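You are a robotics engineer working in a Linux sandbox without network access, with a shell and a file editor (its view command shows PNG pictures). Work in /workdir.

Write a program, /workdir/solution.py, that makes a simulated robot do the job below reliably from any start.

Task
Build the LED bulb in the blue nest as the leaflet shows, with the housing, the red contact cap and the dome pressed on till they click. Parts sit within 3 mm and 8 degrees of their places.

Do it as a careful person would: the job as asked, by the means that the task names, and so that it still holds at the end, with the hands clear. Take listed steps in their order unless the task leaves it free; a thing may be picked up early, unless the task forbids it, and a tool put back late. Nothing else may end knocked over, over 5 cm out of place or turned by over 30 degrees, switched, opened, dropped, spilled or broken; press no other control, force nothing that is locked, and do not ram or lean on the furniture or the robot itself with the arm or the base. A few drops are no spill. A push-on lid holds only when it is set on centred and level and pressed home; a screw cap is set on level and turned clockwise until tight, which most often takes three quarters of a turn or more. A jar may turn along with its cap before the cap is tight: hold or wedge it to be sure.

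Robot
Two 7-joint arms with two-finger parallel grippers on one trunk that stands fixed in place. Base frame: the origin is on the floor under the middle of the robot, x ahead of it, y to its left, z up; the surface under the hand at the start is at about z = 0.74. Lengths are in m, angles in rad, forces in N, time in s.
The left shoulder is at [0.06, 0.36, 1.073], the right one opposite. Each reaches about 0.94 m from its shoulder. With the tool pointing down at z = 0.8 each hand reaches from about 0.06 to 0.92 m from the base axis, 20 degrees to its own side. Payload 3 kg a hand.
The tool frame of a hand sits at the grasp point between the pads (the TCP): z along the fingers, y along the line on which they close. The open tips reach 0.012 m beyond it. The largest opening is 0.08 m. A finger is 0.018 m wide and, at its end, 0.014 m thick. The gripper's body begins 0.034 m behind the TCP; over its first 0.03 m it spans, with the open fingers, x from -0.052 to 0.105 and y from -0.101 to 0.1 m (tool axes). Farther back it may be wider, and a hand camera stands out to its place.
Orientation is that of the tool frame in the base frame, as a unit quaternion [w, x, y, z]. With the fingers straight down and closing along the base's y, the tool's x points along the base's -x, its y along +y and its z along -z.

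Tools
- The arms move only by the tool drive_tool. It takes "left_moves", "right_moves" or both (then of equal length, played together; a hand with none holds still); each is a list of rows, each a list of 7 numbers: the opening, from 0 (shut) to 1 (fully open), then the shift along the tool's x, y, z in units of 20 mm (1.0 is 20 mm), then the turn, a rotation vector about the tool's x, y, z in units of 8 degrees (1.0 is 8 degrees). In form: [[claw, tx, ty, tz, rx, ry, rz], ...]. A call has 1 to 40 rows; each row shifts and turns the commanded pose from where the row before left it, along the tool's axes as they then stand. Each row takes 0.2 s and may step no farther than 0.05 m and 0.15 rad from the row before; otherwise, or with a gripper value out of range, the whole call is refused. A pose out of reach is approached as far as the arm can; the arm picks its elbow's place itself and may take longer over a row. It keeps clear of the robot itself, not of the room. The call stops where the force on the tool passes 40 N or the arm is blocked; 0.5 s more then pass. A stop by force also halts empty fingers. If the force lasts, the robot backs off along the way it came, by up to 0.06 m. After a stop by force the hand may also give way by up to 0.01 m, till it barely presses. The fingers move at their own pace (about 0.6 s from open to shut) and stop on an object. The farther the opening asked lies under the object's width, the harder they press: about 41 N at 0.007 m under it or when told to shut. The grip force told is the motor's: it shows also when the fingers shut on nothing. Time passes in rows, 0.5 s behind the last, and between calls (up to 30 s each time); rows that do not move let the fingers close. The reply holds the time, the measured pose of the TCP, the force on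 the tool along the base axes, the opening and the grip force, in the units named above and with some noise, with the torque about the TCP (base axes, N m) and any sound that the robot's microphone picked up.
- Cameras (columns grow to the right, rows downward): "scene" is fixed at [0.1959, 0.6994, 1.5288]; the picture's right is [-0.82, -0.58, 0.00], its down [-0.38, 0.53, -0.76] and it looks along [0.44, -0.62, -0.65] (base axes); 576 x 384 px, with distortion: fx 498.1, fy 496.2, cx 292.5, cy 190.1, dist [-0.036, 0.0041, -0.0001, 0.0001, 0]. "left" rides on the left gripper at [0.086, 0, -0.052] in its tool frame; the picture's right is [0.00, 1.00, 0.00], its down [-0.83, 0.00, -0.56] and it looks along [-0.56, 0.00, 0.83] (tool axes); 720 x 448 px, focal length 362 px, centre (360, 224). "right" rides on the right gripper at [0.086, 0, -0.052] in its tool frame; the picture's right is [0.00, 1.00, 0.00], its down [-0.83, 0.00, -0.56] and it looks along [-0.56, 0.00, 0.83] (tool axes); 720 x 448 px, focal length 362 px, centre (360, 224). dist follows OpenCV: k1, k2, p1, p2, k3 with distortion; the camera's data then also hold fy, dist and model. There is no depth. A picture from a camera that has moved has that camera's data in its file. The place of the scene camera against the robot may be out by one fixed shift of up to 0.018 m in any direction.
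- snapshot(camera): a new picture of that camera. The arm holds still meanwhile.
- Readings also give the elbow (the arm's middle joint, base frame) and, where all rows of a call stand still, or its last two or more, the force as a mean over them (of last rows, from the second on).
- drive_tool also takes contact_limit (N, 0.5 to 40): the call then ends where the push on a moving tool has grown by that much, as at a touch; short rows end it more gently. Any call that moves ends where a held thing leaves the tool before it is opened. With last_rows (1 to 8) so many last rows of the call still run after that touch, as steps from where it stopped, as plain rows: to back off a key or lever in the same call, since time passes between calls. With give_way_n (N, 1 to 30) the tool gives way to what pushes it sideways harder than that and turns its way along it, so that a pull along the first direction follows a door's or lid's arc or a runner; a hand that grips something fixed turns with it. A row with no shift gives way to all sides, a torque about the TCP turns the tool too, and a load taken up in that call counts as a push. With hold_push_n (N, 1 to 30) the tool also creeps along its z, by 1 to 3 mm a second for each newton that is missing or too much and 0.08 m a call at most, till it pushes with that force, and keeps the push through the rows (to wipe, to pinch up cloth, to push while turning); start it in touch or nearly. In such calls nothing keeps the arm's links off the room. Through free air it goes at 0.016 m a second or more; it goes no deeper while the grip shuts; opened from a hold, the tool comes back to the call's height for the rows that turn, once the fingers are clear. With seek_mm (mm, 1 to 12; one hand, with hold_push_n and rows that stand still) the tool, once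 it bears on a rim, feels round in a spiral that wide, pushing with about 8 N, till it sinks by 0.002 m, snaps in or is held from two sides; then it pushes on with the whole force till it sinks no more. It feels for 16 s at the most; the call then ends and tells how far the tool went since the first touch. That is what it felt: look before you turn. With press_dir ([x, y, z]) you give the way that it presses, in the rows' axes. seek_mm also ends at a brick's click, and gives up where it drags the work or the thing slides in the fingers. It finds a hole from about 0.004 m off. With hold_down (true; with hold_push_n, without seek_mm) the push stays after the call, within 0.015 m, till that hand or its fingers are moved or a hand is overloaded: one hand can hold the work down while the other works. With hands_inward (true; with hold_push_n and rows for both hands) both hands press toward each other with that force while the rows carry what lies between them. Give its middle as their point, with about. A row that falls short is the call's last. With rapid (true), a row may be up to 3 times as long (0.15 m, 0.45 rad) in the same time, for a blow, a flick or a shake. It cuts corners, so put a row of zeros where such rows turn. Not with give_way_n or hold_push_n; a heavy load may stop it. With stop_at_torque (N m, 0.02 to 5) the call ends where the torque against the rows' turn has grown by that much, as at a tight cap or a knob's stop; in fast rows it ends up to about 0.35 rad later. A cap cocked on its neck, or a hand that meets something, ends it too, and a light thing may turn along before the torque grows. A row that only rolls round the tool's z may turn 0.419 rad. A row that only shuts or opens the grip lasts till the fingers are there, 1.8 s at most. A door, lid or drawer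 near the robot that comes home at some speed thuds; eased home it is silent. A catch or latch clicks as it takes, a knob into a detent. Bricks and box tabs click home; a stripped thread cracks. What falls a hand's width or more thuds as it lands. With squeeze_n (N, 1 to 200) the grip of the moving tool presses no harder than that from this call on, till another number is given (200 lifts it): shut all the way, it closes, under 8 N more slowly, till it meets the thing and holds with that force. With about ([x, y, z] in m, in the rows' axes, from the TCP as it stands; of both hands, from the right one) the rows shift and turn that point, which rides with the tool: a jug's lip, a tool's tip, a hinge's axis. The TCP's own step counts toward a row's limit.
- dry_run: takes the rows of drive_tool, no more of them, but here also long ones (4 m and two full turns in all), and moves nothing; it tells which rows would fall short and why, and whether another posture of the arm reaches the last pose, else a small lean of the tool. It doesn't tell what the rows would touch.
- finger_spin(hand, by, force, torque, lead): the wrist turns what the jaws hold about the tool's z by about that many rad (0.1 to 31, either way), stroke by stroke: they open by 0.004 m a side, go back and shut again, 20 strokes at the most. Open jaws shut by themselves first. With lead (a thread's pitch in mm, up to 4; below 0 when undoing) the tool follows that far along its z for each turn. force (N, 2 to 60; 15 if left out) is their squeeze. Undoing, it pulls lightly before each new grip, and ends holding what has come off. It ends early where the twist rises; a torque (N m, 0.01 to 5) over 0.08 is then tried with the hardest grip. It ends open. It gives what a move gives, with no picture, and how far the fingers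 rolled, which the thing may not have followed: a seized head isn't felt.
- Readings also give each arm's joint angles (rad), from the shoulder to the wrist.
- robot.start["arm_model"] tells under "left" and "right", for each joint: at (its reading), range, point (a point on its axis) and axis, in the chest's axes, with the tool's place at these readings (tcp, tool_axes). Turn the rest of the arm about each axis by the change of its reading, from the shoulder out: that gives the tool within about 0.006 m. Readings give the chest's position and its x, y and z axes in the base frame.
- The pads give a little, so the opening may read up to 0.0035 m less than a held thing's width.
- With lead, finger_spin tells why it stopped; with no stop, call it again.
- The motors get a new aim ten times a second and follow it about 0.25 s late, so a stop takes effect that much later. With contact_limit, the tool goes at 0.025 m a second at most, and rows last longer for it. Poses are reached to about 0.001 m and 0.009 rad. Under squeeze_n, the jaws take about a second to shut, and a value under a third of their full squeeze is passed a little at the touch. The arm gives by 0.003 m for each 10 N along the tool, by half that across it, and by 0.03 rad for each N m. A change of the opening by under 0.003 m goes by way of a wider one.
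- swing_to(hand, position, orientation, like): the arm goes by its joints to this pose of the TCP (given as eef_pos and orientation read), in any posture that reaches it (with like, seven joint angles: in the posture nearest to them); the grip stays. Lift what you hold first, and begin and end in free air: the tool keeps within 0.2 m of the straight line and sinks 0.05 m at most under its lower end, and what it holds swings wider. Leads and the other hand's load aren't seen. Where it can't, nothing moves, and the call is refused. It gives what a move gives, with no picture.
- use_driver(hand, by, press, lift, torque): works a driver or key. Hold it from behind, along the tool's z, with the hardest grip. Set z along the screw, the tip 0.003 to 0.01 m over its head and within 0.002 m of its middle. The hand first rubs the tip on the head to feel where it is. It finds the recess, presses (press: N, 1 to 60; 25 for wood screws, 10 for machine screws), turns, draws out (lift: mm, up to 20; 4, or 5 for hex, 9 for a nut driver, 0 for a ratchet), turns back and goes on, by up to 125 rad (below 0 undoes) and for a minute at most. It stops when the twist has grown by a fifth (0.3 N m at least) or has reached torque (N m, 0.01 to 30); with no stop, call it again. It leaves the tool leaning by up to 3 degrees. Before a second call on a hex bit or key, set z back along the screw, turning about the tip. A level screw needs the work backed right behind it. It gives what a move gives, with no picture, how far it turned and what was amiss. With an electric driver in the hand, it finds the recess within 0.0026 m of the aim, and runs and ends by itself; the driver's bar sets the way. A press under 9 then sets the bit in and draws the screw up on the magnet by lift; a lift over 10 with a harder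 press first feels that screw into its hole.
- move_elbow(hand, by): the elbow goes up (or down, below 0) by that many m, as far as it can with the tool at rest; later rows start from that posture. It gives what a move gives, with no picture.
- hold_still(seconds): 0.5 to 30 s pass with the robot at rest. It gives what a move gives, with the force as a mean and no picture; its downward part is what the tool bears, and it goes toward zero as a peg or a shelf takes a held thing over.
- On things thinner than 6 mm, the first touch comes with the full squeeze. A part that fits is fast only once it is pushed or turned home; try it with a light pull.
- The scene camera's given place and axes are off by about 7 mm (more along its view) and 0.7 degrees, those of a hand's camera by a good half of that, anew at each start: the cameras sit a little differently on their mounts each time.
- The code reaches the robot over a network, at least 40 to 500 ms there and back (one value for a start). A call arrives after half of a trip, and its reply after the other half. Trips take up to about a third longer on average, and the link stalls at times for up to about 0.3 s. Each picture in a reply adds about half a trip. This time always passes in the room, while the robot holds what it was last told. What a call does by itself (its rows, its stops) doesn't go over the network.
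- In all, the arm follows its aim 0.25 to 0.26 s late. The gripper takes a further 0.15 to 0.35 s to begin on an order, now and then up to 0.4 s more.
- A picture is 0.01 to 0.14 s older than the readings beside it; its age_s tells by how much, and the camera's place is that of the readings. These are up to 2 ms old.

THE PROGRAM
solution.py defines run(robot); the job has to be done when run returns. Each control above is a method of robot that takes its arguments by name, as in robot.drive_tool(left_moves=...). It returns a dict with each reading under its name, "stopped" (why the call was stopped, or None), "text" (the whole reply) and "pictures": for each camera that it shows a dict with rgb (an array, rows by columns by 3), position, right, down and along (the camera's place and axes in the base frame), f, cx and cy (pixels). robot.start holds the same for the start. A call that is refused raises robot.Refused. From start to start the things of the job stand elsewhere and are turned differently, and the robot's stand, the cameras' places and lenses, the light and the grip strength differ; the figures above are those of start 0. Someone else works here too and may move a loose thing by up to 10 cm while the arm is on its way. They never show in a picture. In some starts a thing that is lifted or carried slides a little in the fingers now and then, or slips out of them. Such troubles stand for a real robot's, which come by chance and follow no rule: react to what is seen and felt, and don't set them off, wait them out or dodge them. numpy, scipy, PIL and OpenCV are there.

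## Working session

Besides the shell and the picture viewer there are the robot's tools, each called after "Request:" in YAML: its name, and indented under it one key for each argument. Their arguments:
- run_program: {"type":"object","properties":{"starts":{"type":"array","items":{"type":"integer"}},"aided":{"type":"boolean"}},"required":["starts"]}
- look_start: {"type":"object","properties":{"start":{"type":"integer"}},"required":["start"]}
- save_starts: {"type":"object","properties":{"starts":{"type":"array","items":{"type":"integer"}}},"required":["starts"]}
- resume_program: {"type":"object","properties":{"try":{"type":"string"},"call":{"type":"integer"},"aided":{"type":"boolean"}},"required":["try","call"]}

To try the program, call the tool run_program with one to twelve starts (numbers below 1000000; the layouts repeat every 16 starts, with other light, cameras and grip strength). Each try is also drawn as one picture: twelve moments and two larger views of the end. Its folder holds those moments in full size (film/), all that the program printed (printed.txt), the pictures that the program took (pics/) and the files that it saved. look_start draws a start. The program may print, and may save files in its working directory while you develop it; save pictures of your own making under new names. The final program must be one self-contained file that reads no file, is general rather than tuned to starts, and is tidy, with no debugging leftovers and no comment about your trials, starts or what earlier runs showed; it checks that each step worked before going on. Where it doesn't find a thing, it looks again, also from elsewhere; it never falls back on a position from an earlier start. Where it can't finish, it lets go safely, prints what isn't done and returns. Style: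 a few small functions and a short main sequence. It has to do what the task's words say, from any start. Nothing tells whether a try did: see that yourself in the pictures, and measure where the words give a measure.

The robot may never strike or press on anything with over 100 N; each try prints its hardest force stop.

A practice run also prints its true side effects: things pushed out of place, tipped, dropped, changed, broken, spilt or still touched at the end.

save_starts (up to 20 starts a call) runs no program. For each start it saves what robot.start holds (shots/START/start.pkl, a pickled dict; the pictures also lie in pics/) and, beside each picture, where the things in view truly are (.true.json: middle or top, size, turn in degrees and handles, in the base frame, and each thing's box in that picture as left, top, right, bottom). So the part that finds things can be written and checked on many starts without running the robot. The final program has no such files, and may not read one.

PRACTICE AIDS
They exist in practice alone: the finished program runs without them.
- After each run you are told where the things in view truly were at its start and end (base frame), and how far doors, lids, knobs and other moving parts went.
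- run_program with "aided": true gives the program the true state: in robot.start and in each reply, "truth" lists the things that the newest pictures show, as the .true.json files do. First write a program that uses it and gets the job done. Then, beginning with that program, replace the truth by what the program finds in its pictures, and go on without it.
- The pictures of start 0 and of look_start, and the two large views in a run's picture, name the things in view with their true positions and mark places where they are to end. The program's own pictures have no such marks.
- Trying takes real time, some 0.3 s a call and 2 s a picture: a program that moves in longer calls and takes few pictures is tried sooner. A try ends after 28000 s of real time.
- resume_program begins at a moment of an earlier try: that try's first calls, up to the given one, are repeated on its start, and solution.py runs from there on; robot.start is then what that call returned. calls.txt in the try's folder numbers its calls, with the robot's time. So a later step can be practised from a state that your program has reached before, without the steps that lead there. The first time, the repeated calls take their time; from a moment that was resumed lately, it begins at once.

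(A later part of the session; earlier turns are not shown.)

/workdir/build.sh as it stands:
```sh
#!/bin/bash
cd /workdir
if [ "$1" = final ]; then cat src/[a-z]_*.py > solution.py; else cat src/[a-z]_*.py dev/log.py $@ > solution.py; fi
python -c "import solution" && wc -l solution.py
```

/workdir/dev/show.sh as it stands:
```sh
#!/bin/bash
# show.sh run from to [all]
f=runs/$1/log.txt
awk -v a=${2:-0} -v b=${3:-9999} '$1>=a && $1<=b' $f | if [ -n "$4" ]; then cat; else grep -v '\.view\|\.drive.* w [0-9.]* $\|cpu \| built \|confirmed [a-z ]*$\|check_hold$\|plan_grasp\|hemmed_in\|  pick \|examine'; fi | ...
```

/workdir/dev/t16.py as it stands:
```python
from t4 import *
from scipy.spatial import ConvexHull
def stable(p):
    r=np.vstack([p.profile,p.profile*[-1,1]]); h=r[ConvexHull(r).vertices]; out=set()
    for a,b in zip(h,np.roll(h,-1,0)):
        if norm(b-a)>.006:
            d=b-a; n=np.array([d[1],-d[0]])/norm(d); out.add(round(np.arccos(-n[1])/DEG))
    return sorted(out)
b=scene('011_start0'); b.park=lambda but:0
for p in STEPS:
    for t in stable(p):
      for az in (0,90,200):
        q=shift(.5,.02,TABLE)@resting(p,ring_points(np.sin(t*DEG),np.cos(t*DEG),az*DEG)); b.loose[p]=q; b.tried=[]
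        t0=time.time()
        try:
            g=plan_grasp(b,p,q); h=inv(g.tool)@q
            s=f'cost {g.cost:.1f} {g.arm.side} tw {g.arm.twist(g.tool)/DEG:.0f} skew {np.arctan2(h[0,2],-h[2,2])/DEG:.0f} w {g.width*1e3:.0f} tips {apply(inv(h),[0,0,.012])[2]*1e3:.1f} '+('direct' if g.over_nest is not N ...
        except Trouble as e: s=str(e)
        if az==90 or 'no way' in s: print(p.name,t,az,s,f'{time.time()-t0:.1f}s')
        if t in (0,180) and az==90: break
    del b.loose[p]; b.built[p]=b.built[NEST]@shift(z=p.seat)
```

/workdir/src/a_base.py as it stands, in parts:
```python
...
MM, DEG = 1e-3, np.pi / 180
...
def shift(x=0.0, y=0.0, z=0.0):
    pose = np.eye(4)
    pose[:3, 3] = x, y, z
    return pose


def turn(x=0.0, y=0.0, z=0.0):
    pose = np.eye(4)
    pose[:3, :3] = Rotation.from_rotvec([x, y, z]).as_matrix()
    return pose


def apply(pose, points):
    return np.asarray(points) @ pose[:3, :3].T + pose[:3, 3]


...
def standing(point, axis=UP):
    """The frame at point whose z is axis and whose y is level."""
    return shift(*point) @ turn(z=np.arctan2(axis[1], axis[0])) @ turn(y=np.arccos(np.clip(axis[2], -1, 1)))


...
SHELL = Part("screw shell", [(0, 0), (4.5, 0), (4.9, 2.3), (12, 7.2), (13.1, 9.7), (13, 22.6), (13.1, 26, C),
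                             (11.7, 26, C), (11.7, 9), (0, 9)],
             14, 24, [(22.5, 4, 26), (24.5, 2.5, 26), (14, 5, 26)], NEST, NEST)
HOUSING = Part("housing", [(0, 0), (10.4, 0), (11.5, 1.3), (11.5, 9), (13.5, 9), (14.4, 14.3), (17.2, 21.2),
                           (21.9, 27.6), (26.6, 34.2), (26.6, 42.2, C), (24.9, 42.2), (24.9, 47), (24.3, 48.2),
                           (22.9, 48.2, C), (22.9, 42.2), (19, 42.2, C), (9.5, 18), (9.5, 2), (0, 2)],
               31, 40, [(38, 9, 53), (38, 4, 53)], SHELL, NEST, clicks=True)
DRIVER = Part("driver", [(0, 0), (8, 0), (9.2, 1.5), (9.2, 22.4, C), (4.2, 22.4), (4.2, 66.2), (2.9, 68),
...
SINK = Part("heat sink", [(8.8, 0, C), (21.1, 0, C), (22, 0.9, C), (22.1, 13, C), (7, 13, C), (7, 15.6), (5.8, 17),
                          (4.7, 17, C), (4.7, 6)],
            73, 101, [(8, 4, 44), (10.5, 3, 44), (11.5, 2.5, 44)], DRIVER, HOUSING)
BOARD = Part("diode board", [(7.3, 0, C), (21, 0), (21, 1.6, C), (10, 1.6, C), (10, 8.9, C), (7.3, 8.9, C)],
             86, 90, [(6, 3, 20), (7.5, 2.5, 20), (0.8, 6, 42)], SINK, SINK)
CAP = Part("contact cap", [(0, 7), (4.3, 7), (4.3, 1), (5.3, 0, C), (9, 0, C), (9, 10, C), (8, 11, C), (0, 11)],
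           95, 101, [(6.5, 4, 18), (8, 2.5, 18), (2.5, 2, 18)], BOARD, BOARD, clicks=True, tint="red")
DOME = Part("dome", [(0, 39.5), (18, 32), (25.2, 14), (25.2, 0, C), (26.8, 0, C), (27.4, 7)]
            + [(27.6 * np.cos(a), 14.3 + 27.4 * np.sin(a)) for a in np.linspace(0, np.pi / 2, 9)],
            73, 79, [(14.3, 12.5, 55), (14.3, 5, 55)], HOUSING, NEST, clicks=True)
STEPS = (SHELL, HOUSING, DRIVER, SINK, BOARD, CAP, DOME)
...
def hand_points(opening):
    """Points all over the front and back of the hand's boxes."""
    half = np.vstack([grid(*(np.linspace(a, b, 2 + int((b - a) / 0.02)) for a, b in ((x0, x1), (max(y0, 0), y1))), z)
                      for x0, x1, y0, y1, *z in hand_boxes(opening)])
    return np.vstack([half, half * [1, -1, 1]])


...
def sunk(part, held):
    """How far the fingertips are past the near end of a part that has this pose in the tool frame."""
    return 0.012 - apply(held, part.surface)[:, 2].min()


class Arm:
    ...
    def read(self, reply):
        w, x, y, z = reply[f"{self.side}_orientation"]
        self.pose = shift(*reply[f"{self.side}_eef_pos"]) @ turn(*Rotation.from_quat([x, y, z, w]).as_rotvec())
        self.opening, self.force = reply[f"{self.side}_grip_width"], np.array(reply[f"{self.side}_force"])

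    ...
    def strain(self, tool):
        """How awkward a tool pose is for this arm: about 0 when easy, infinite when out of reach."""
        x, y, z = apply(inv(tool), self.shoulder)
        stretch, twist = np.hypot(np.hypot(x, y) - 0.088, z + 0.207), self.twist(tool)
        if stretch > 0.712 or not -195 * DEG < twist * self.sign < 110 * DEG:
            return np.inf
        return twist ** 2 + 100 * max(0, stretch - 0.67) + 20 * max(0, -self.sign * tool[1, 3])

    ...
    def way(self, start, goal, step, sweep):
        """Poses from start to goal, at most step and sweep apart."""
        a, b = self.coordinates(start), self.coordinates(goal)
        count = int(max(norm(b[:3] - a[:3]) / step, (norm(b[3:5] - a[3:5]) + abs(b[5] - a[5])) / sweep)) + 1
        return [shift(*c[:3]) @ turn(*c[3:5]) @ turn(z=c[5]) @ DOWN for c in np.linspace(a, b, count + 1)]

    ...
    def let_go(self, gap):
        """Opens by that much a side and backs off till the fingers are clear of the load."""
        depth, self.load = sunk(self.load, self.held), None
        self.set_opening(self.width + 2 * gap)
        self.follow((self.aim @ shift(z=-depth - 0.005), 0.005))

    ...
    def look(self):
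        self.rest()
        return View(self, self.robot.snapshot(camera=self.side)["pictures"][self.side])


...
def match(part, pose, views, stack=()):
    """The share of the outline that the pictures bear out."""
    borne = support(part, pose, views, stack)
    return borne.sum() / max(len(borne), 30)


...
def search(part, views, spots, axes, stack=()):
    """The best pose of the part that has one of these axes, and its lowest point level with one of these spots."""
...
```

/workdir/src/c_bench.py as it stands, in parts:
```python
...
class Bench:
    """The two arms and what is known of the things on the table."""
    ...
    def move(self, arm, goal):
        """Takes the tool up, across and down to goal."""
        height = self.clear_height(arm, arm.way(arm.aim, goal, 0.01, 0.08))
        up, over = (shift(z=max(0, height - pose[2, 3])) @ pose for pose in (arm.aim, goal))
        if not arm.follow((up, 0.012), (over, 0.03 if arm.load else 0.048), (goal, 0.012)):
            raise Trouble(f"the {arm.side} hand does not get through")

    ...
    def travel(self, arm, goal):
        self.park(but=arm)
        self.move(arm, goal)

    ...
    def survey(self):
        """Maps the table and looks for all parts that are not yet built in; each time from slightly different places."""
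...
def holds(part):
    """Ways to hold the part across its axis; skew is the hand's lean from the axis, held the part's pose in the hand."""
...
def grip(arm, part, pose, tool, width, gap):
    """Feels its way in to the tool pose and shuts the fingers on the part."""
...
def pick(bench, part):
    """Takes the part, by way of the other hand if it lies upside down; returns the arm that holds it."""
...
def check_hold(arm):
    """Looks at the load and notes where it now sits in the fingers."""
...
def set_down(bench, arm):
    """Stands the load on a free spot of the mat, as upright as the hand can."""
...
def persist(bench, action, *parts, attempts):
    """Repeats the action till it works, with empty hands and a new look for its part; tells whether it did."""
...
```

```bash
cd /workdir; sed -i 's/\[(38, 9, 53), (38, 4, 53)\]/[(38, 9, 53), (38, 4, 53), (4.5, 3.5, 23)]/' src/a_base.py; sed -i 's/plan_standing(p,h,g.width)/plan_standing(p,squared(p,h),g.width)/; s/for t in stable(p):/for t in [x for x in sorted({*stable(p),180}) if x>80 and p in (HOUSING,SINK,CAP,DOME,SHELL,DRIVER)]:/' dev/t16.py; python dev/t16.py
cat > dev/e2.py <<'E'
def invert(bench, part):
    giver = pick(bench, part)
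    (taker,) = set(bench.arms) - {giver}
    meeting = standing((0.5, 0, 1.0), (0, giver.sign, 0))
    bench.travel(giver, min((meeting @ turn(z=spin * DEG) @ inv(giver.held) for spin in (45, 135, 225, 315)), key=giver.strain))
    check_hold(giver)
    pose, fingers = giver.pose @ giver.held, apply(giver.pose, hand_points(giver.width))
    ways = [(hold, pose @ turn(z=spin * DEG) @ inv(hold.held)) for hold in holds(part) if abs(hold.skew - np.pi) < .01 for spin in (90, -90)]
    hold, tool = min(ways, key=lambda way: (way[0].cost if part not in (SHELL, CAP) else -way[0].cost) + taker.strain(way[1]))
    taker.claw = (hold.width + 0.016) / 0.08
    bench.move(taker, tool @ shift(z=-sunk(part, hold.held) - 0.03))
    taker.look()
    grip(taker, part, pose, tool, hold.width, 0.008)
    giver.let_go(0.006)
    check_hold(taker)
    set_down(bench, taker)
def dev_run(robot):
    bench = Bench(robot); bench.survey()
    for part in (SINK, BOARD, DOME, HOUSING, SHELL):
        persist(bench, invert, part, attempts=1)
    bench.loose = {}
    persist(bench, Bench.survey, attempts=1)
    for part in STEPS:
        if not persist(bench, build_in, part, attempts=3): break
    persist(bench, Bench.park, attempts=3)
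E
./build.sh dev/e2.py
```

```text
screw shell 90 90 cost 56.4 right tw 48 skew -50 w 26 tips 22.9 stand 17 0.6s
screw shell 180 90 cost 59.0 left tw -7 skew 180 w 26 tips 19.0 stand 180 1.3s
housing 90 90 cost 12.4 right tw 48 skew -40 w 53 tips 31.1 direct 0.5s
housing 180 90 cost 59.0 left tw -7 skew 180 w 23 tips 8.0 stand 180 0.3s
driver 90 90 cost 16.6 right tw 47 skew -50 w 8 tips 56.4 direct 0.4s
driver 97 90 cost 56.5 right tw 50 skew -50 w 18 tips 11.4 stand 21 0.4s
driver 180 90 cost 59.0 left tw -7 skew 180 w 18 tips 18.0 stand 180 1.2s
heat sink 90 90 cost 53.0 left tw -53 skew 60 w 44 tips 6.0 stand 5 0.9s
heat sink 166 90 cost 55.7 left tw -37 skew -180 w 44 tips 12.0 stand 180 0.8s
heat sink 180 90 cost 55.0 left tw -7 skew 180 w 44 tips 12.0 stand 180 2.0s
contact cap 90 90 cost 55.7 left tw -53 skew 70 w 18 tips 5.1 stand 17 0.5s
contact cap 180 90 cost 59.0 left tw -7 skew 180 w 18 tips 4.5 stand 180 1.2s
dome 85 90 cost 14.0 right tw 49 skew -40 w 55 tips 10.5 direct 0.6s
dome 88 90 cost 14.0 right tw 49 skew -40 w 55 tips 10.5 direct 0.6s
dome 180 90 cost 55.0 left tw -7 skew 180 w 55 tips 26.8 stand 180 2.3s
1293 solution.py
```

Request:
run_program:
  starts: [2]
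  aided: true

```text
start 2: the program ran to its end; ended at 1014 s after 493 calls; force stops 0; side effects: none; picture: runs/017_start2/film.png
truly, at the start (base frame, m): screw shell middle [0.688, 0.236, 0.753], turned -139.0 degrees; driver middle [0.472, 0.38, 0.774], turned 139.0 degrees; heat sink middle [0.703, -0.139, 0.748], turned 21.0 degrees; diode board middle [0.59, -0.11, 0.759], turned -90.0 degrees; lamp housing middle [0.393, 0.193, 0.764], turned 173.0 degrees; contact cap middle [0.763, -0.245, 0.745], turned 95.0 degrees; opal dome middle [0.481, -0.134, 0.761], turned 64.0 degrees; pegged parts holder middle [0.59, -0.14, 0.75], turned -90.0 degrees; drilled parts holder middle [0.59, 0.31, 0.749], turned -90.0 degrees; leaflet middle [0.871, 0.143, 0.873], turned -75.0 degrees
truly, at the end (base frame, m): screw shell middle [0.59, 0.1, 0.767], turned 34.0 degrees; lamp housing middle [0.59, 0.1, 0.795], turned 160.0 degrees; opal dome middle [0.59, 0.1, 0.834], turned 105.0 degrees; drilled parts holder middle [0.59, 0.31, 0.749], turned -90.0 degrees; pegged parts holder middle [0.59, -0.14, 0.75], turned -90.0 degrees
```

```bash
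cd /workdir; cat runs/017_start2/printed.txt | head; dev/show.sh 017_start2 54 | grep -v "move_\|check_stack\|set_down\|insert\|press_home" | cut -c1-140
```

```text
54 nest [590. 99.7 740.3] [2.1 0.5 -6.7] [0.9 1.9 1.8]
54 dome at [481.2 -134.4 760.2] tilt 2.0 ERR [0.2 -0.4 -0.8] tt 0 age 0
54 screw shell at [687.9 235.6 753.5] tilt 0.3 ERR [-0.1 -0.4 0.5] tt 0 age 0
54 heat sink at [703.4 -139. 748.2] tilt 0.3 ERR [0.4 0. 0.2] tt 0 age 0
54 diode board at [589.8 -110.1 759.1] tilt 0.5 ERR [-0.2 -0.1 0.1] tt 0 age 0
54 contact cap at [762.6 -245.4 745.2] tilt 3.4 ERR [-0.4 -0.4 0.2] tt 0 age 0
54 driver at [472.4 380. 775.2] tilt 0.7 ERR [0.4 -0. 1.2] tt 0 age 0
54 housing at [392.8 193.3 764.] tilt 0.9 ERR [-0.2 0.3 0.] tt 0 age 0
54 pick heat sink
59 heat sink at [703.7 -139. 748.2] tilt 0.1 ERR [0.7 0. 0.2] tt 0 age 0 match [0.94]
60 cost 2.0 right yaw 15 skew -0 roll 0 gap 8 tips 4.0 direct True
63 heat sink at [704. -138.8 748.4] tilt 0.0 ERR [1. 0.2 0.4] tt 0 age 0 match [0.9]
66 held [-0.1 0. 17.2] axis [0.2 0.] heat sink at [703.8 -138. 748.8] tilt 0.3 ERR [0.8 1. 0.8] tt 0 age 3
69 held [0. 0. 17.3] axis [0.1 0.] heat sink at [499.2 -7.8 998.7] tilt 90.1 ERR [0.2 0.2 0.7] tt 91 age 0
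79 held [-1.1 0. 0.6] axis [-1. 0.] heat sink at [499.2 -8.6 997.5] tilt 90.8 ERR [0.2 -0.6 -0.5] tt 91 age 0
86 pick diode board
91 diode board at [590.1 -110.2 759.4] tilt 0.2 ERR [0.1 -0.2 0.4] tt 0 age 12 match [0.87]
92 cost 2.0 right yaw 30 skew -0 roll 0 gap 8 tips 3.0 direct True
95 diode board at [590.1 -109.9 759.5] tilt 0.0 ERR [0.1 0.1 0.5] tt 0 age 16 match [0.91]
98 held [-1.1 0. 15.8] axis [-0.1 0.] diode board at [590.6 -110.8 759.8] tilt 0.0 ERR [0.6 -0.8 0.8] tt 0 age 19
101 held [-0.8 0. 15.9] axis [-0. 0.] diode board at [499.2 -4.6 998.4] tilt 89.8 ERR [-90.8 105.4 239.4] tt 0 age 22
111 held [0.2 0. 6.7] axis [-0.6 0.] diode board at [499.9 -5.1 998.2] tilt 90.1 ERR [-90.1 104.9 239.2] tt 0 age 32
116 . l 14 {3} [433.6 95.3 755.] F [0.6 -0.5 0.3] w 40.7 stopped in row 14 TOUCH
118 pick dome
123 dome at [482. -134.1 760.3] tilt 0.6 ERR [1. -0.1 -0.7] tt 0 age 44 match [1.0]
124 cost 2.0 right yaw 30 skew -0 roll 0 gap 8 tips 1.8 direct True
127 dome at [481.6 -134. 760.5] tilt 0.0 ERR [0.6 -0. -0.5] tt 0 age 48 match [1.0]
130 held [-0.3 0. 13.5] axis [-0.1 0.] dome at [480.8 -132.6 761.1] tilt 0.0 ERR [-0.2 1.4 0.1] tt 0 age 51
133 held [-0.4 0. 13.1] axis [-0.3 0.] dome at [500.8 -20.8 1000.9] tilt 90.0 ERR [19.8 113.2 239.9] tt 0 age 54
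143 held [0.4 0. -15.3] axis [-0. 0.] dome at [501. -21. 1001.8] tilt 90.0 ERR [20. 113. 240.8] tt 0 age 64
148 . l 15 {3} [466.4 -116.2 766.1] F [-0.5 -0.3 1.2] w 54.3 stopped in row 15 TOUCH
150 pick housing
153 housing at [393.4 193.1 763.4] tilt 0.3 ERR [0.4 0.1 -0.6] tt 0 age 74 match [0.92]
154 cost 0.0 left yaw -30 skew -0 roll 0 gap 8 tips 29.0 direct True
157 housing at [393.2 192.8 763.4] tilt 0.1 ERR [0.2 -0.2 -0.6] tt 0 age 78 match [0.89]
160 held [-0.4 0. 40.5] axis [0.3 0.] housing at [393.5 193.3 764.4] tilt 0.2 ERR [0.5 0.3 0.4] tt 0 age 81
163 held [-1. 0. 41.3] axis [0.6 0.] housing at [499.8 22.1 1000.5] tilt 90.1 ERR [106.8 -170.9 236.5] tt 0 age 84
173 held [-0.7 0. 4.5] axis [-0. 0.] housing at [499.7 22.4 1000.] tilt 90.5 ERR [106.7 -170.6 236.] tt 0 age 94
180 pick screw shell
185 screw shell at [688.1 235.6 752.9] tilt 0.2 ERR [0.1 -0.4 -0.1] tt 0 age 106 match [0.99]
186 cost 0.0 left yaw -15 skew -0 roll 0 gap 8 tips 18.5 direct True
189 screw shell at [688. 235.4 753.] tilt 0.0 ERR [0. -0.6 -0.] tt 0 age 110 match [0.94]
192 held [0.1 0. 30.7] axis [0.4 0.] screw shell at [688. 235.4 753.3] tilt 0.2 ERR [0. -0.6 0.3] tt 0 age 113
195 held [1.3 0. 30.7] axis [-0.5 0.] screw shell at [501.6 12.7 1000.1] tilt 89.3 ERR [-186.4 -223.3 247.1] tt 0 age 116
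205 held [-0.7 0. -7.] axis [-0. 0.] screw shell at [502.5 12.6 999.9] tilt 89.1 ERR [-185.5 -223.4 246.9] tt 0 age 126
210 . r 14 {3} [710.8 -2.2 759.4] F [0.1 0.3 1.2] w 25.6 stopped in row 13 TOUCH
212 survey
240 diode board at [432.7 95.5 745.5] tilt 179.7 ERR [-157.3 205.5 -13.5] tt 0 age 161
240 housing at [467.8 199.3 764.8] tilt 179.2 ERR [74.8 6.3 0.8] tt 0 age 161
240 dome at [466.1 -115.6 761.] tilt 178.8 ERR [-14.9 18.4 -0.] tt 0 age 161
240 contact cap at [762.4 -245.8 745.7] tilt 2.4 ERR [-0.6 -0.8 0.7] tt 0 age 161
240 screw shell at [710.7 -2.5 754.3] tilt 176.6 ERR [22.7 -238.5 1.3] tt 0 age 161
240 driver at [472.4 380. 774.3] tilt 0.2 ERR [0.4 0. 0.3] tt 0 age 161
240 heat sink at [465.7 -2.2 748.5] tilt 177.5 ERR [-33.3 5.8 -249.5] tt 91 age 161
240 build_in screw shell
246 screw shell at [710.9 -2.5 753.1] tilt 179.4 ERR [22.9 -238.5 0.1] tt 0 age 167 match [0.9, 0.99]
247 cost 59.0 right yaw 35 skew -180 roll -0 gap 8 tips 19.0 direct False
250 screw shell at [710.8 -2.4 753.2] tilt 179.4 ERR [22.8 -238.4 0.2] tt 0 age 171 match [0.98]
253 hand_over
256 held [0.7 0. -8.6] axis [-1.6 0.] screw shell at [500.2 13.9 1001.1] tilt 88.7 ERR [-187.8 -222.1 248.1] tt 0 age 177
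262 held [0.4 0. 30.3] axis [-0.3 0.] screw shell at [500. 13.9 1000.9] tilt 88.7 ERR [-188. -222.1 247.9] tt 0 age 183
267 held [0.4 0. 30.2] axis [1.1 0.] screw shell at [589.3 99.2 792.1] tilt 1.4 ERR [-98.7 -136.8 39.1] tt 0 age 188
271 . l 11 {6} [591.1 99.3 791.6] F [-0.6 0. -0.2] w 25.3 stopped in row 5 TOUCH
272 .rest [-0.7 0.9 0.1] [-0.4 0.1 -0.3]
274 . l 11 {6} [590.7 99.7 784.4] F [1.7 0.1 0.7] w 25.3 stopped in row 11 TOUCH
282 build_in housing
288 housing at [468.2 199.7 763.5] tilt 179.8 ERR [75.2 6.7 -0.5] tt 0 age 209 match [0.95, 0.96]
289 cost 59.0 left yaw -24 skew -180 roll 0 gap 8 tips 8.0 direct False
292 housing at [468.4 199.7 763.5] tilt 179.8 ERR [75.4 6.7 -0.5] tt 0 age 213 match [0.95]
295 hand_over
298 held [0.7 0. 3.7] axis [-0.3 0.] housing at [498.5 -24.4 999.3] tilt 90.0 ERR [105.5 -217.4 235.3] tt 0 age 219
304 held [0.3 0. 41.4] axis [-0.2 0.] housing at [498.4 -24.4 999.2] tilt 90.0 ERR [105.4 -217.4 235.2] tt 0 age 225
309 held [-0.3 0. 41.7] axis [-0.2 0.] housing at [590.8 100.1 812.4] tilt 0.1 ERR [197.8 -92.9 48.4] tt 0 age 230
312 . r 11 {6} [590.3 100.4 812.5] F [0.6 -0.3 3.8] w 51.9 heard: snap
320 build_in driver
325 driver at [471.7 380.2 774.4] tilt 0.7 ERR [-0.3 0.2 0.4] tt 0 age 246 match [0.86]
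326 cost 0.0 left yaw -0 skew -0 roll 0 gap 8 tips 49.0 direct True
329 driver at [472.5 380.6 773.7] tilt 0.0 ERR [0.5 0.6 -0.3] tt 0 age 250 match [0.8]
332 held [-0.6 0. 61.6] axis [0.1 0.] driver at [472.5 380.6 774.3] tilt 0.2 ERR [0.5 0.6 0.3] tt 0 age 253
335 held [-0.8 0. 62.5] axis [-0.4 0.] driver at [591.3 100.7 860.3] tilt 0.7 ERR [119.3 -279.3 86.3] tt 0 age 256
339 . l 20 {6} [589.3 100.5 834.8] F [0.2 1.1 0.5] w 7.8 stopped in row 20 TOUCH
347 build_in heat sink
355 heat sink at [466.1 -2.1 748.] tilt 179.7 ERR [-32.9 5.9 -250.] tt 91 age 276 match [0.87, 0.89]
356 cost 55.0 right yaw 37 skew 180 roll 0 gap 8 tips 12.0 direct False
359 heat sink at [466.3 -1.8 748.3] tilt 179.7 ERR [-32.7 6.2 -249.7] tt 91 age 280 match [0.89]
362 hand_over
365 held [0.1 0. -0.4] axis [0.2 0.] heat sink at [500.7 8.2 1000.3] tilt 90.2 ERR [-0.3 0.2 0.3] tt 89 age 0
371 held [-0.4 0. 15.9] axis [-0.1 0.] heat sink at [500.8 8.2 1000.4] tilt 90.2 ERR [-0.2 0.2 0.4] tt 89 age 6
376 held [-1.4 0. 17.1] axis [0.8 0.] heat sink at [590.2 100.1 855.9] tilt 1.1 ERR [0.2 0.1 -0.1] tt 1 age 0
379 . l 30 {6} [588.9 100.6 831.6] F [1.2 0.1 0.3] w 43.0 stopped in row 30 TOUCH
387 build_in diode board
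393 diode board at [432.9 95.6 744.8] tilt 178.2 ERR [-0.1 -0.4 0.8] tt 180 age 0 match [0.88, 0.82]
394 cost 59.0 left yaw -38 skew -180 roll 0 gap 8 tips 6.8 direct False
397 diode board at [433.1 95.5 744.4] tilt 178.2 ERR [0.1 -0.5 0.4] tt 180 age 0 match [0.86]
400 hand_over
403 held [-0.8 0. 5.3] axis [-2.5 0.] diode board at [500.7 -5.5 999.2] tilt 88.1 ERR [0.7 -1.5 1.2] tt 89 age 0
409 held [0.1 0. 14.8] axis [0. 0.] diode board at [500.1 -5.5 998.6] tilt 88.1 ERR [0.1 -1.5 0.6] tt 89 age 6
414 held [0.2 0. 15.7] axis [-0.8 0.] diode board at [589.1 100.9 852.] tilt 0.7 ERR [0.1 -0.1 0.] tt 1 age 0
427 build_in contact cap
430 contact cap at [762.6 -245.4 745.1] tilt 0.6 ERR [-0.4 -0.4 0.1] tt 0 age 0 match [0.99]
431 cost 2.0 right yaw 15 skew -0 roll 0 gap 8 tips 2.5 direct True
434 contact cap at [762.9 -245.2 745.7] tilt 0.0 ERR [-0.1 -0.2 0.7] tt 0 age 0 match [0.96]
437 held [-0.1 0. 14.4] axis [-0.1 0.] contact cap at [762.8 -244.7 745.8] tilt 0.2 ERR [-0.2 0.3 0.8] tt 0 age 3
440 held [0.1 0. 13.8] axis [-0.4 0.] contact cap at [589.2 98.3 856.6] tilt 0.4 ERR [0.2 0.3 -0.4] tt 1 age 0
444 . r 8 {6} [590. 102. 849.1] F [0.2 -1.3 5.3] w 16.6 heard: snap
452 build_in dome
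458 dome at [466.4 -115.1 760.6] tilt 179.2 ERR [0.4 -0.1 -0.4] tt 180 age 0 match [0.92, 0.87]
459 cost 55.0 right yaw 36 skew -180 roll 0 gap 8 tips 26.8 direct False
462 dome at [466.5 -115.2 760.5] tilt 179.3 ERR [0.5 -0.2 -0.5] tt 180 age 0 match [0.86]
465 hand_over
468 held [0.2 0. -15.8] axis [1.1 0.] dome at [498.6 19.7 999.] tilt 91.1 ERR [-0.4 -0.3 0.] tt 92 age 0
474 held [1. 0. 13.] axis [-0. 0.] dome at [498.5 19.7 998.9] tilt 91.1 ERR [-0.5 -0.3 -0.1] tt 92 age 6
479 held [1.3 0. 13.] axis [-2.5 0.] dome at [591.2 99.9 874.5] tilt 2.4 ERR [0.2 -0.1 -0.5] tt 2 age 0
483 . l 7 {6} [590.7 99. 826.1] F [-0.3 1. 1.5] w 53.7 stopped in row 7 TOUCH heard: snap
```

View /workdir/runs/017_start2/film.png

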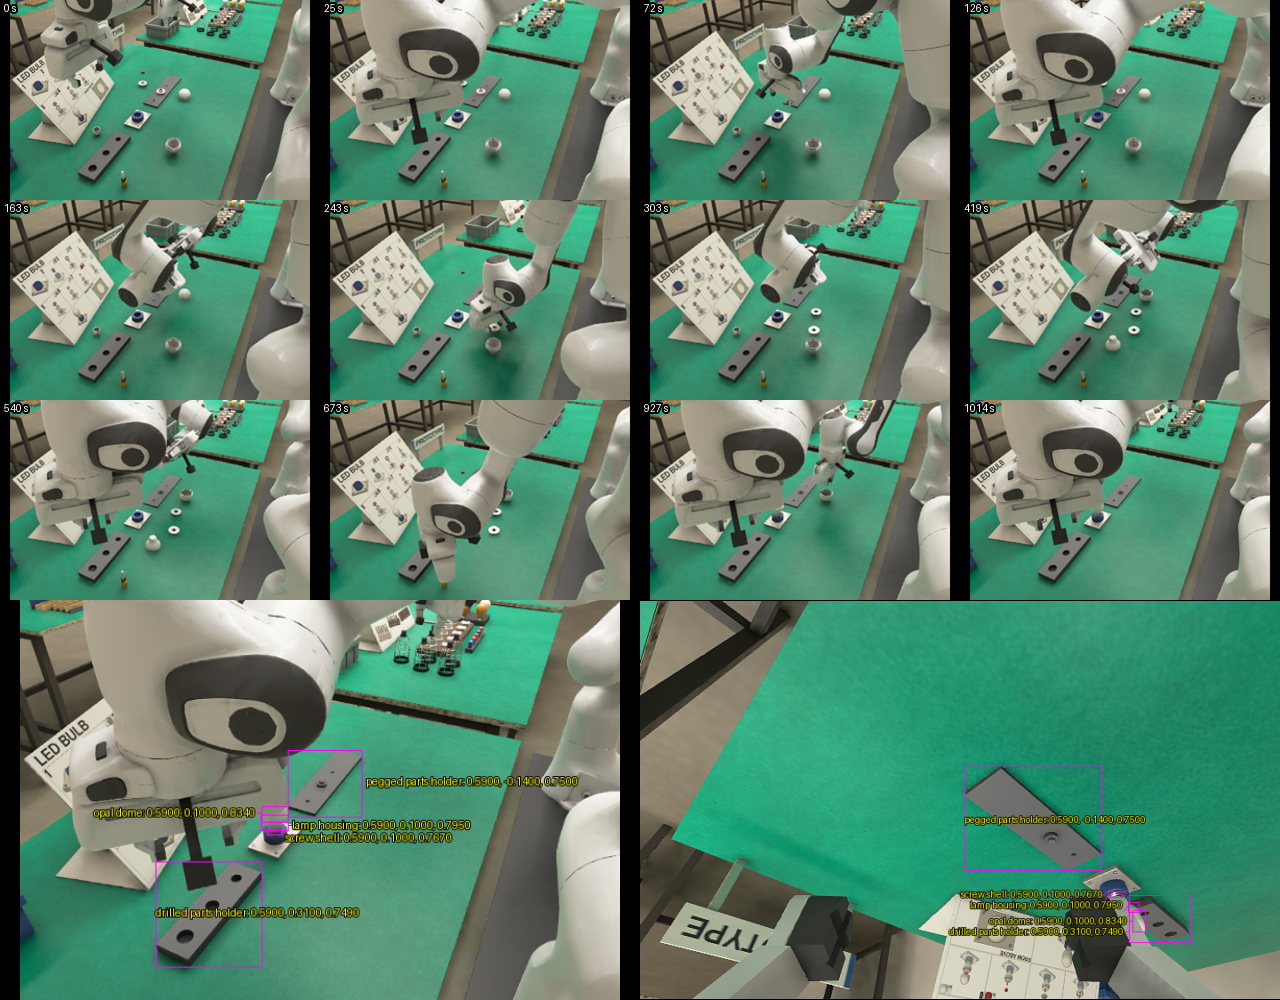

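```bash
cd /workdir; ./build.sh; cat > dev/sum.py <<'E'
import sys,re,glob
for d in sorted(sum((glob.glob('/workdir/runs/'+a+'*') for a in sys.argv[1:]),[]),key=lambda d:(d.split('_')[0],int(d.split('start')[-1]))):
    try: L=open(d+'/log.txt').read().splitlines()
    except OSError: continue
    out=[]; prev=None
    for i,l in enumerate(L):
        w=l.split(); c=w[0] if w else ''
        t=re.sub(r' +',' ',' '.join(w[2:])).replace('[ ','[')
        if t.startswith(('TROUBLE','YES','hand_over','set_down','Traceback')): out.append(c+' '+t[:60])
        if 'seek_mm' in t: out.append(c+' SEEK')
        if t.startswith('.rest'): out.append(c+' rest')
        if t.startswith('.dry'): out.append(c+' dry')
        m=re.match(r'cost ([\d.]+)',t)
        if m and float(m[1])>8: out.append(c+' '+t.replace(' direct True',''))
        m=re.search(r'match \[(.*)\]',t)
        if m and min(map(float,m[1].split(',')))<.7: out.append(c+' '+t.split(' at ')[0]+' '+m[0])
        m=re.match(r'held \[(.*?)\] axis \[(.*?)\] (.*?) at',t)
        if m:
            h=[float(x) for x in (m[1]+' '+m[2]).split()]
            if prev and prev[0]==m[3] and 'check_hold' in L[i-2] and max(abs(a-b) for a,b in zip(h[:3],prev[1]))>1.8: out.append(f'{c} slide {m[3]} {h[0]-prev[1][0]:.1f} {h[2]-prev[1][2]:.1f}')
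            prev=(m[3],h)
        m=re.search(r'^(?:held.*\] |built )?([a-z ]+) at .* ERR \[(.*?)\] true tilt (\d+) age 0',t)
        if m and max(abs(float(x)) for x in m[2].split())>(2 if t.startswith(('held','built')) else 4): out.append(f'{c} ERR {t[:5]} {m[1]} {m[2]}')
        if t.startswith('.drive') and 'stopped' in t and 'TOUCH' not in t: out.append(c+' '+t[t.index('stopped'):][:70])
    snaps=sum('snap' in l for l in L)
    print(d.split('/')[-1],f'snaps {snaps}',*out,sep=' | ')
E
python dev/sum.py 016 017
```

```text
1268 solution.py
016_start10 | snaps 3 | 71 rest
016_start12 | snaps 1 | 54 YES | 60 cost 18.7 right yaw 165 skew 30 roll 0 gap 8 | 66 set_down | 70 YES | 80 set_down | 177 stopped in row 8 (right hand): the held thing left the tool; the comma | 177 TROUBLE the heat sink has slipped out of the fingers | 183 ERR built heat sink 238.6 -49.6 73.8 | 207 ERR built heat sink 238.6 -49.6 73.8 | 213 TROUBLE there is no way to grip the diode board | 219 ERR built heat sink 238.6 -49.6 73.8 | 225 TROUBLE there is no way to grip the diode board | 231 ERR built heat sink 238.6 -49.6 73.8 | 237 TROUBLE there is no way to grip the diode board | 243 ERR built heat sink 238.6 -49.6 73.8 | 249 TROUBLE there is no way to grip the diode board | 255 ERR built heat sink 238.6 -49.6 73.8 | 261 TROUBLE there is no way to grip the diode board | 267 ERR built heat sink 238.6 -49.6 73.8 | 273 TROUBLE there is no way to grip the diode board | 279 ERR built heat sink 238.6 -49.6 73.8 | 285 TROUBLE there is no way to grip the diode board
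017_start2 | snaps 3 | 79 slide heat sink -1.1 -16.7 | 79 set_down | 111 slide diode board 1.0 -9.2 | 111 set_down | 143 slide dome 0.8 -28.4 | 143 set_down | 173 slide housing 0.3 -36.8 | 173 set_down | 205 slide screw shell -2.0 -37.7 | 205 set_down | 247 cost 59.0 right yaw 35 skew -180 roll -0 gap 8 tips 19.0 direct False | 253 hand_over | 272 rest | 289 cost 59.0 left yaw -24 skew -180 roll 0 gap 8 tips 8.0 direct False | 295 hand_over | 356 cost 55.0 right yaw 37 skew 180 roll 0 gap 8 tips 12.0 direct False | 362 hand_over | 394 cost 59.0 left yaw -38 skew -180 roll 0 gap 8 tips 6.8 direct False | 400 hand_over | 459 cost 55.0 right yaw 36 skew -180 roll 0 gap 8 tips 26.8 direct False | 465 hand_over
```

Request:
run_program:
  starts: [12,1,112,115,116,117,118,119,120,121]
  aided: true

```text
start 12: the program ran to its end; ended at 716 s after 318 calls; force stops 0; side effects: none; picture: runs/018_start12/film.png
truly, at the start (base frame, m): screw shell middle [0.661, -0.116, 0.753], turned -13.0 degrees; driver middle [0.626, -0.068, 0.774], turned -53.0 degrees; heat sink middle [0.847, -0.023, 0.748], turned 66.0 degrees; diode board middle [0.802, -0.293, 0.759], turned -72.0 degrees; lamp housing middle [0.597, 0.23, 0.764], turned -158.0 degrees; contact cap middle [0.745, -0.004, 0.755], turned -62.0 degrees; opal dome middle [0.631, -0.179, 0.761], turned 92.0 degrees; drilled parts holder middle [0.74, 0.16, 0.749], turned -90.0 degrees
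truly, at the end (base frame, m): screw shell middle [0.74, -0.05, 0.767], turned 25.0 degrees; lamp housing middle [0.74, -0.05, 0.795], turned -177.0 degrees; contact cap middle [0.739, -0.05, 0.841], turned -167.0 degrees; opal dome middle [0.74, -0.05, 0.834], turned 102.0 degrees
Setback: the contact cap has slipped out of the fingers.
Setback: the contact cap needs a better grip.
The bulb is built.

start 1: the program ran to its end; ended at 536 s after 241 calls; force stops 0; side effects: none; picture: runs/018_start1/film.png
truly, at the start (base frame, m): screw shell middle [0.537, -0.031, 0.752], turned 98.0 degrees; driver middle [0.6, -0.097, 0.774], turned -36.0 degrees; heat sink middle [0.462, 0.023, 0.748], turned 148.0 degrees; diode board middle [0.492, -0.174, 0.759], turned -93.0 degrees; lamp housing middle [0.452, 0.228, 0.764], turned 149.0 degrees; contact cap middle [0.693, -0.019, 0.745], turned 50.0 degrees; opal dome middle [0.634, -0.25, 0.761], turned 38.0 degrees; drilled parts holder middle [0.59, 0.21, 0.749], turned -90.0 degrees; pegged parts holder middle [0.49, -0.204, 0.75], turned -93.0 degrees; leaflet middle [0.837, 0.096, 0.873], turned -87.0 degrees
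truly, at the end (base frame, m): screw shell middle [0.59, 0.0, 0.767], turned 133.0 degrees; driver middle [0.59, 0.0, 0.807], turned -33.0 degrees; heat sink middle [0.59, 0.0, 0.822], turned 157.0 degrees; lamp housing middle [0.59, 0.0, 0.795], turned 134.0 degrees; contact cap middle [0.59, 0.0, 0.841], turned 54.0 degrees; opal dome middle [0.59, 0.0, 0.834], turned 57.0 degrees; pegged parts holder middle [0.49, -0.204, 0.75], turned -93.0 degrees; drilled parts holder middle [0.59, 0.21, 0.749], turned -90.0 degrees
The bulb is built.

start 112: the program ran to its end; ended at 570 s after 317 calls; force stops 0; side effects: none; picture: runs/018_start112/film.png
truly, at the start (base frame, m): screw shell middle [0.716, 0.197, 0.753], turned 103.0 degrees; driver middle [0.739, 0.478, 0.774], turned 54.0 degrees; heat sink middle [0.608, -0.116, 0.753], turned 177.0 degrees; diode board middle [0.661, -0.063, 0.759], turned -95.0 degrees; lamp housing middle [0.519, 0.163, 0.764], turned 130.0 degrees; contact cap middle [0.582, 0.075, 0.745], turned 51.0 degrees; opal dome middle [0.478, -0.244, 0.761], turned 114.0 degrees; drilled parts holder middle [0.64, 0.36, 0.749], turned -90.0 degrees; pegged parts holder middle [0.658, -0.093, 0.75], turned -95.0 degrees; leaflet middle [0.9, 0.235, 0.873], turned -84.0 degrees
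truly, at the end (base frame, m): screw shell middle [0.64, 0.15, 0.767], turned 99.0 degrees; heat sink middle [0.64, 0.15, 0.822], turned -128.0 degrees; diode board middle [0.64, 0.149, 0.831], turned -86.0 degrees; lamp housing middle [0.64, 0.15, 0.795], turned 141.0 degrees; contact cap middle [0.64, 0.15, 0.841], turned 30.0 degrees; opal dome middle [0.64, 0.15, 0.834], turned 140.0 degrees; drilled parts holder middle [0.64, 0.36, 0.749], turned -90.0 degrees
Setback: the right hand does not get through.
Setback: the heat sink is not where it was seen.
Setback: the left hand does not get through.
The bulb is built.

start 115: the program ran to its end; ended at 525 s after 242 calls; force stops 0; side effects: none; picture: runs/018_start115/film.png
truly, at the start (base frame, m): screw shell middle [0.694, 0.032, 0.753], turned -114.0 degrees; driver middle [0.749, 0.055, 0.774], turned 104.0 degrees; heat sink middle [0.619, -0.014, 0.754], turned 61.0 degrees; diode board middle [0.61, -0.214, 0.759], turned -81.0 degrees; lamp housing middle [0.763, -0.068, 0.764], turned -37.0 degrees; contact cap middle [0.686, -0.231, 0.745], turned -2.0 degrees; opal dome middle [0.675, -0.371, 0.765], turned 56.0 degrees; pegged parts holder middle [0.615, -0.244, 0.75], turned -81.0 degrees; drilled parts holder middle [0.64, 0.26, 0.749], turned -90.0 degrees; leaflet middle [0.925, 0.04, 0.873], turned -92.0 degrees
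truly, at the end (base frame, m): screw shell middle [0.64, 0.05, 0.767], turned -127.0 degrees; driver middle [0.64, 0.049, 0.807], turned 107.0 degrees; heat sink middle [0.64, 0.05, 0.822], turned 24.0 degrees; lamp housing middle [0.64, 0.05, 0.795], turned -32.0 degrees; opal dome middle [0.64, 0.049, 0.834], turned 124.0 degrees; drilled parts holder middle [0.64, 0.26, 0.749], turned -90.0 degrees; pegged parts holder middle [0.615, -0.244, 0.75], turned -81.0 degrees
The bulb is built.

start 116: the program ran to its end; ended at 502 s after 278 calls; force stops 0; side effects: none; picture: runs/018_start116/film.png
truly, at the start (base frame, m): screw shell middle [0.586, 0.237, 0.753], turned -90.0 degrees; driver middle [0.624, 0.349, 0.774], turned -110.0 degrees; heat sink middle [0.615, -0.211, 0.748], turned -32.0 degrees; diode board middle [0.745, -0.138, 0.759], turned -90.0 degrees; lamp housing middle [0.855, 0.105, 0.764], turned -90.0 degrees; contact cap middle [0.668, 0.087, 0.745], turned -66.0 degrees; opal dome middle [0.768, -0.412, 0.761], turned 74.0 degrees; drilled parts holder middle [0.74, 0.26, 0.749], turned -90.0 degrees; pegged parts holder middle [0.745, -0.168, 0.75], turned -90.0 degrees
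truly, at the end (base frame, m): screw shell middle [0.74, 0.05, 0.767], turned -101.0 degrees; lamp housing middle [0.74, 0.05, 0.795], turned -99.0 degrees; opal dome middle [0.74, 0.05, 0.834], turned 104.0 degrees; drilled parts holder middle [0.74, 0.26, 0.749], turned -90.0 degrees
Setback: the right hand does not get through.
The bulb is built.

start 117: the program ran to its end; ended at 487 s after 256 calls; force stops 0; side effects: none; picture: runs/018_start117/film.png
truly, at the start (base frame, m): screw shell middle [0.579, 0.239, 0.753], turned 71.0 degrees; driver middle [0.748, 0.07, 0.774], turned -178.0 degrees; heat sink middle [0.742, 0.012, 0.748], turned 152.0 degrees; diode board middle [0.557, -0.106, 0.759], turned -79.0 degrees; lamp housing middle [0.487, 0.447, 0.764], turned -84.0 degrees; contact cap middle [0.596, 0.048, 0.749], turned -66.0 degrees; opal dome middle [0.729, -0.201, 0.761], turned 81.0 degrees; pegged parts holder middle [0.563, -0.135, 0.75], turned -79.0 degrees; drilled parts holder middle [0.64, 0.31, 0.749], turned -90.0 degrees
truly, at the end (base frame, m): heat sink middle [0.64, 0.1, 0.822], turned 143.0 degrees; diode board middle [0.641, 0.099, 0.831], turned -69.0 degrees; lamp housing middle [0.64, 0.1, 0.795], turned -123.0 degrees; contact cap middle [0.64, 0.1, 0.841], turned 171.0 degrees; opal dome middle [0.64, 0.1, 0.834], turned 104.0 degrees; drilled parts holder middle [0.64, 0.31, 0.749], turned -90.0 degrees; pegged parts holder middle [0.563, -0.135, 0.75], turned -79.0 degrees
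Setback: the contact cap needs a better grip.
The bulb is built.

start 118: the program ran to its end; ended at 445 s after 235 calls; force stops 0; side effects: none; picture: runs/018_start118/film.png
truly, at the start (base frame, m): screw shell middle [0.531, 0.074, 0.753], turned -161.0 degrees; driver middle [0.734, -0.215, 0.774], turned -102.0 degrees; heat sink middle [0.751, 0.013, 0.748], turned -91.0 degrees; diode board middle [0.535, -0.258, 0.759], turned -81.0 degrees; lamp housing middle [0.531, -0.089, 0.764], turned -93.0 degrees; contact cap middle [0.734, -0.107, 0.745], turned 138.0 degrees; opal dome middle [0.715, -0.335, 0.761], turned 147.0 degrees; drilled parts holder middle [0.64, 0.16, 0.749], turned -90.0 degrees; pegged parts holder middle [0.54, -0.287, 0.75], turned -81.0 degrees; leaflet middle [0.942, -0.065, 0.873], turned -82.0 degrees
truly, at the end (base frame, m): screw shell middle [0.64, -0.05, 0.767], turned -166.0 degrees; driver middle [0.639, -0.05, 0.807], turned -88.0 degrees; heat sink middle [0.639, -0.05, 0.822], turned -96.0 degrees; lamp housing middle [0.64, -0.05, 0.795], turned -94.0 degrees; contact cap middle [0.639, -0.051, 0.841], turned 152.0 degrees; opal dome middle [0.64, -0.051, 0.834], turned 175.0 degrees; pegged parts holder middle [0.54, -0.287, 0.75], turned -81.0 degrees; drilled parts holder middle [0.64, 0.16, 0.749], turned -90.0 degrees
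The bulb is built.

start 119: the program ran to its end; ended at 470 s after 237 calls; force stops 0; side effects: none; picture: runs/018_start119/film.png
truly, at the start (base frame, m): screw shell middle [0.569, 0.186, 0.753], turned 19.0 degrees; driver middle [0.763, 0.068, 0.774], turned 112.0 degrees; heat sink middle [0.65, -0.476, 0.748], turned 177.0 degrees; diode board middle [0.618, -0.254, 0.759], turned -88.0 degrees; lamp housing middle [0.778, -0.092, 0.764], turned 22.0 degrees; contact cap middle [0.618, -0.102, 0.745], turned -107.0 degrees; opal dome middle [0.752, -0.314, 0.761], turned 135.0 degrees; drilled parts holder middle [0.69, 0.16, 0.749], turned -90.0 degrees; pegged parts holder middle [0.619, -0.284, 0.75], turned -88.0 degrees
truly, at the end (base frame, m): screw shell middle [0.69, -0.05, 0.767], turned 1.0 degrees; driver middle [0.691, -0.05, 0.807], turned 108.0 degrees; lamp housing middle [0.69, -0.05, 0.795], turned 34.0 degrees; contact cap middle [0.691, -0.05, 0.841], turned -111.0 degrees; opal dome middle [0.69, -0.05, 0.834], turned 160.0 degrees; pegged parts holder middle [0.619, -0.284, 0.75], turned -88.0 degrees
The bulb is built.

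start 120: the program ran to its end; ended at 437 s after 240 calls; force stops 0; side effects: none; picture: runs/018_start120/film.png
truly, at the start (base frame, m): screw shell middle [0.566, -0.072, 0.753], turned -59.0 degrees; driver middle [0.658, 0.029, 0.774], turned -126.0 degrees; heat sink middle [0.626, -0.481, 0.748], turned 99.0 degrees; diode board middle [0.637, -0.236, 0.759], turned -88.0 degrees; lamp housing middle [0.552, 0.202, 0.764], turned 108.0 degrees; contact cap middle [0.714, 0.029, 0.745], turned 105.0 degrees; opal dome middle [0.516, -0.212, 0.761], turned 10.0 degrees; drilled parts holder middle [0.64, 0.16, 0.749], turned -90.0 degrees; pegged parts holder middle [0.638, -0.266, 0.75], turned -88.0 degrees; leaflet middle [0.943, -0.001, 0.873], turned -91.0 degrees
truly, at the end (base frame, m): screw shell middle [0.64, -0.05, 0.767], turned -61.0 degrees; heat sink middle [0.639, -0.05, 0.822], turned 149.0 degrees; diode board middle [0.639, -0.051, 0.831], turned -76.0 degrees; lamp housing middle [0.64, -0.05, 0.795], turned 88.0 degrees; contact cap middle [0.639, -0.05, 0.841], turned 69.0 degrees; opal dome middle [0.639, -0.05, 0.834], turned 20.0 degrees; pegged parts holder middle [0.638, -0.266, 0.75], turned -88.0 degrees; drilled parts holder middle [0.64, 0.16, 0.749], turned -90.0 degrees
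The bulb is built.

start 121: the program ran to its end; ended at 430 s after 237 calls; force stops 0; side effects: none; picture: runs/018_start121/film.png
truly, at the start (base frame, m): screw shell middle [0.644, 0.294, 0.753], turned -2.0 degrees; driver middle [0.492, 0.032, 0.774], turned -7.0 degrees; heat sink middle [0.46, -0.15, 0.748], turned 113.0 degrees; diode board middle [0.614, -0.23, 0.759], turned -83.0 degrees; lamp housing middle [0.74, 0.193, 0.764], turned 28.0 degrees; contact cap middle [0.517, -0.022, 0.745], turned -125.0 degrees; opal dome middle [0.519, -0.363, 0.761], turned 114.0 degrees; pegged parts holder middle [0.618, -0.259, 0.75], turned -83.0 degrees; drilled parts holder middle [0.59, 0.16, 0.749], turned -90.0 degrees; small parts crate middle [0.92, 0.43, 0.785], turned -96.0 degrees; leaflet middle [0.83, -0.125, 0.873], turned -104.0 degrees
truly, at the end (base frame, m): screw shell middle [0.59, -0.05, 0.767], turned -43.0 degrees; driver middle [0.59, -0.05, 0.807], turned -22.0 degrees; heat sink middle [0.589, -0.051, 0.822], turned 112.0 degrees; lamp housing middle [0.59, -0.05, 0.795], turned -4.0 degrees; contact cap middle [0.589, -0.05, 0.841], turned -127.0 degrees; opal dome middle [0.59, -0.05, 0.834], turned 145.0 degrees; pegged parts holder middle [0.618, -0.259, 0.75], turned -83.0 degrees; drilled parts holder middle [0.59, 0.16, 0.749], turned -90.0 degrees
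The bulb is built.
```

```bash
cd /workdir; cp -r src src_018; python dev/sum.py 018
```

```text
018_start1 | snaps 3 | 201 slide contact cap -3.0 0.7
018_start12 | snaps 3 | 54 YES | 60 cost 20.7 right yaw 165 skew 30 roll 0 gap 8 tips 7.9 | 66 set_down | 71 YES | 81 set_down | 83 stopped in row 15 (right hand): the held thing left the tool; the comm | 83 TROUBLE the contact cap has slipped out of the fingers | 150 slide housing 1.0 3.8 | 255 cost 55.9 right yaw 59 skew 70 roll 0 gap 8 tips 5.1 direct False | 261 TROUBLE the contact cap needs a better grip | 261 set_down
018_start112 | snaps 3 | 20 TROUBLE the right hand does not get through | 156 heat sink match [0.5, 0.15] | 156 ERR heat  heat sink 14.1 -52.8 11.  | 156 TROUBLE the heat sink is not where it was seen | 171 TROUBLE the left hand does not get through
018_start115 | snaps 3 | 71 rest
018_start116 | snaps 3 | 73 rest | 76 rest | 204 slide contact cap -2.0 0.0 | 218 TROUBLE the right hand does not get through
018_start117 | snaps 3 | 73 rest | 191 cost 56.0 left yaw 24 skew 70 roll 0 gap 8 tips 7.1 direct False | 197 TROUBLE the contact cap needs a better grip | 197 set_down
018_start118 | snaps 3
018_start119 | snaps 3 | 72 rest
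018_start120 | snaps 3 | 73 rest | 227 slide dome 0.6 -1.8
018_start121 | snaps 3 | 73 rest | 96 slide housing -0.4 3.9 | 197 slide contact cap -2.2 -0.6
```

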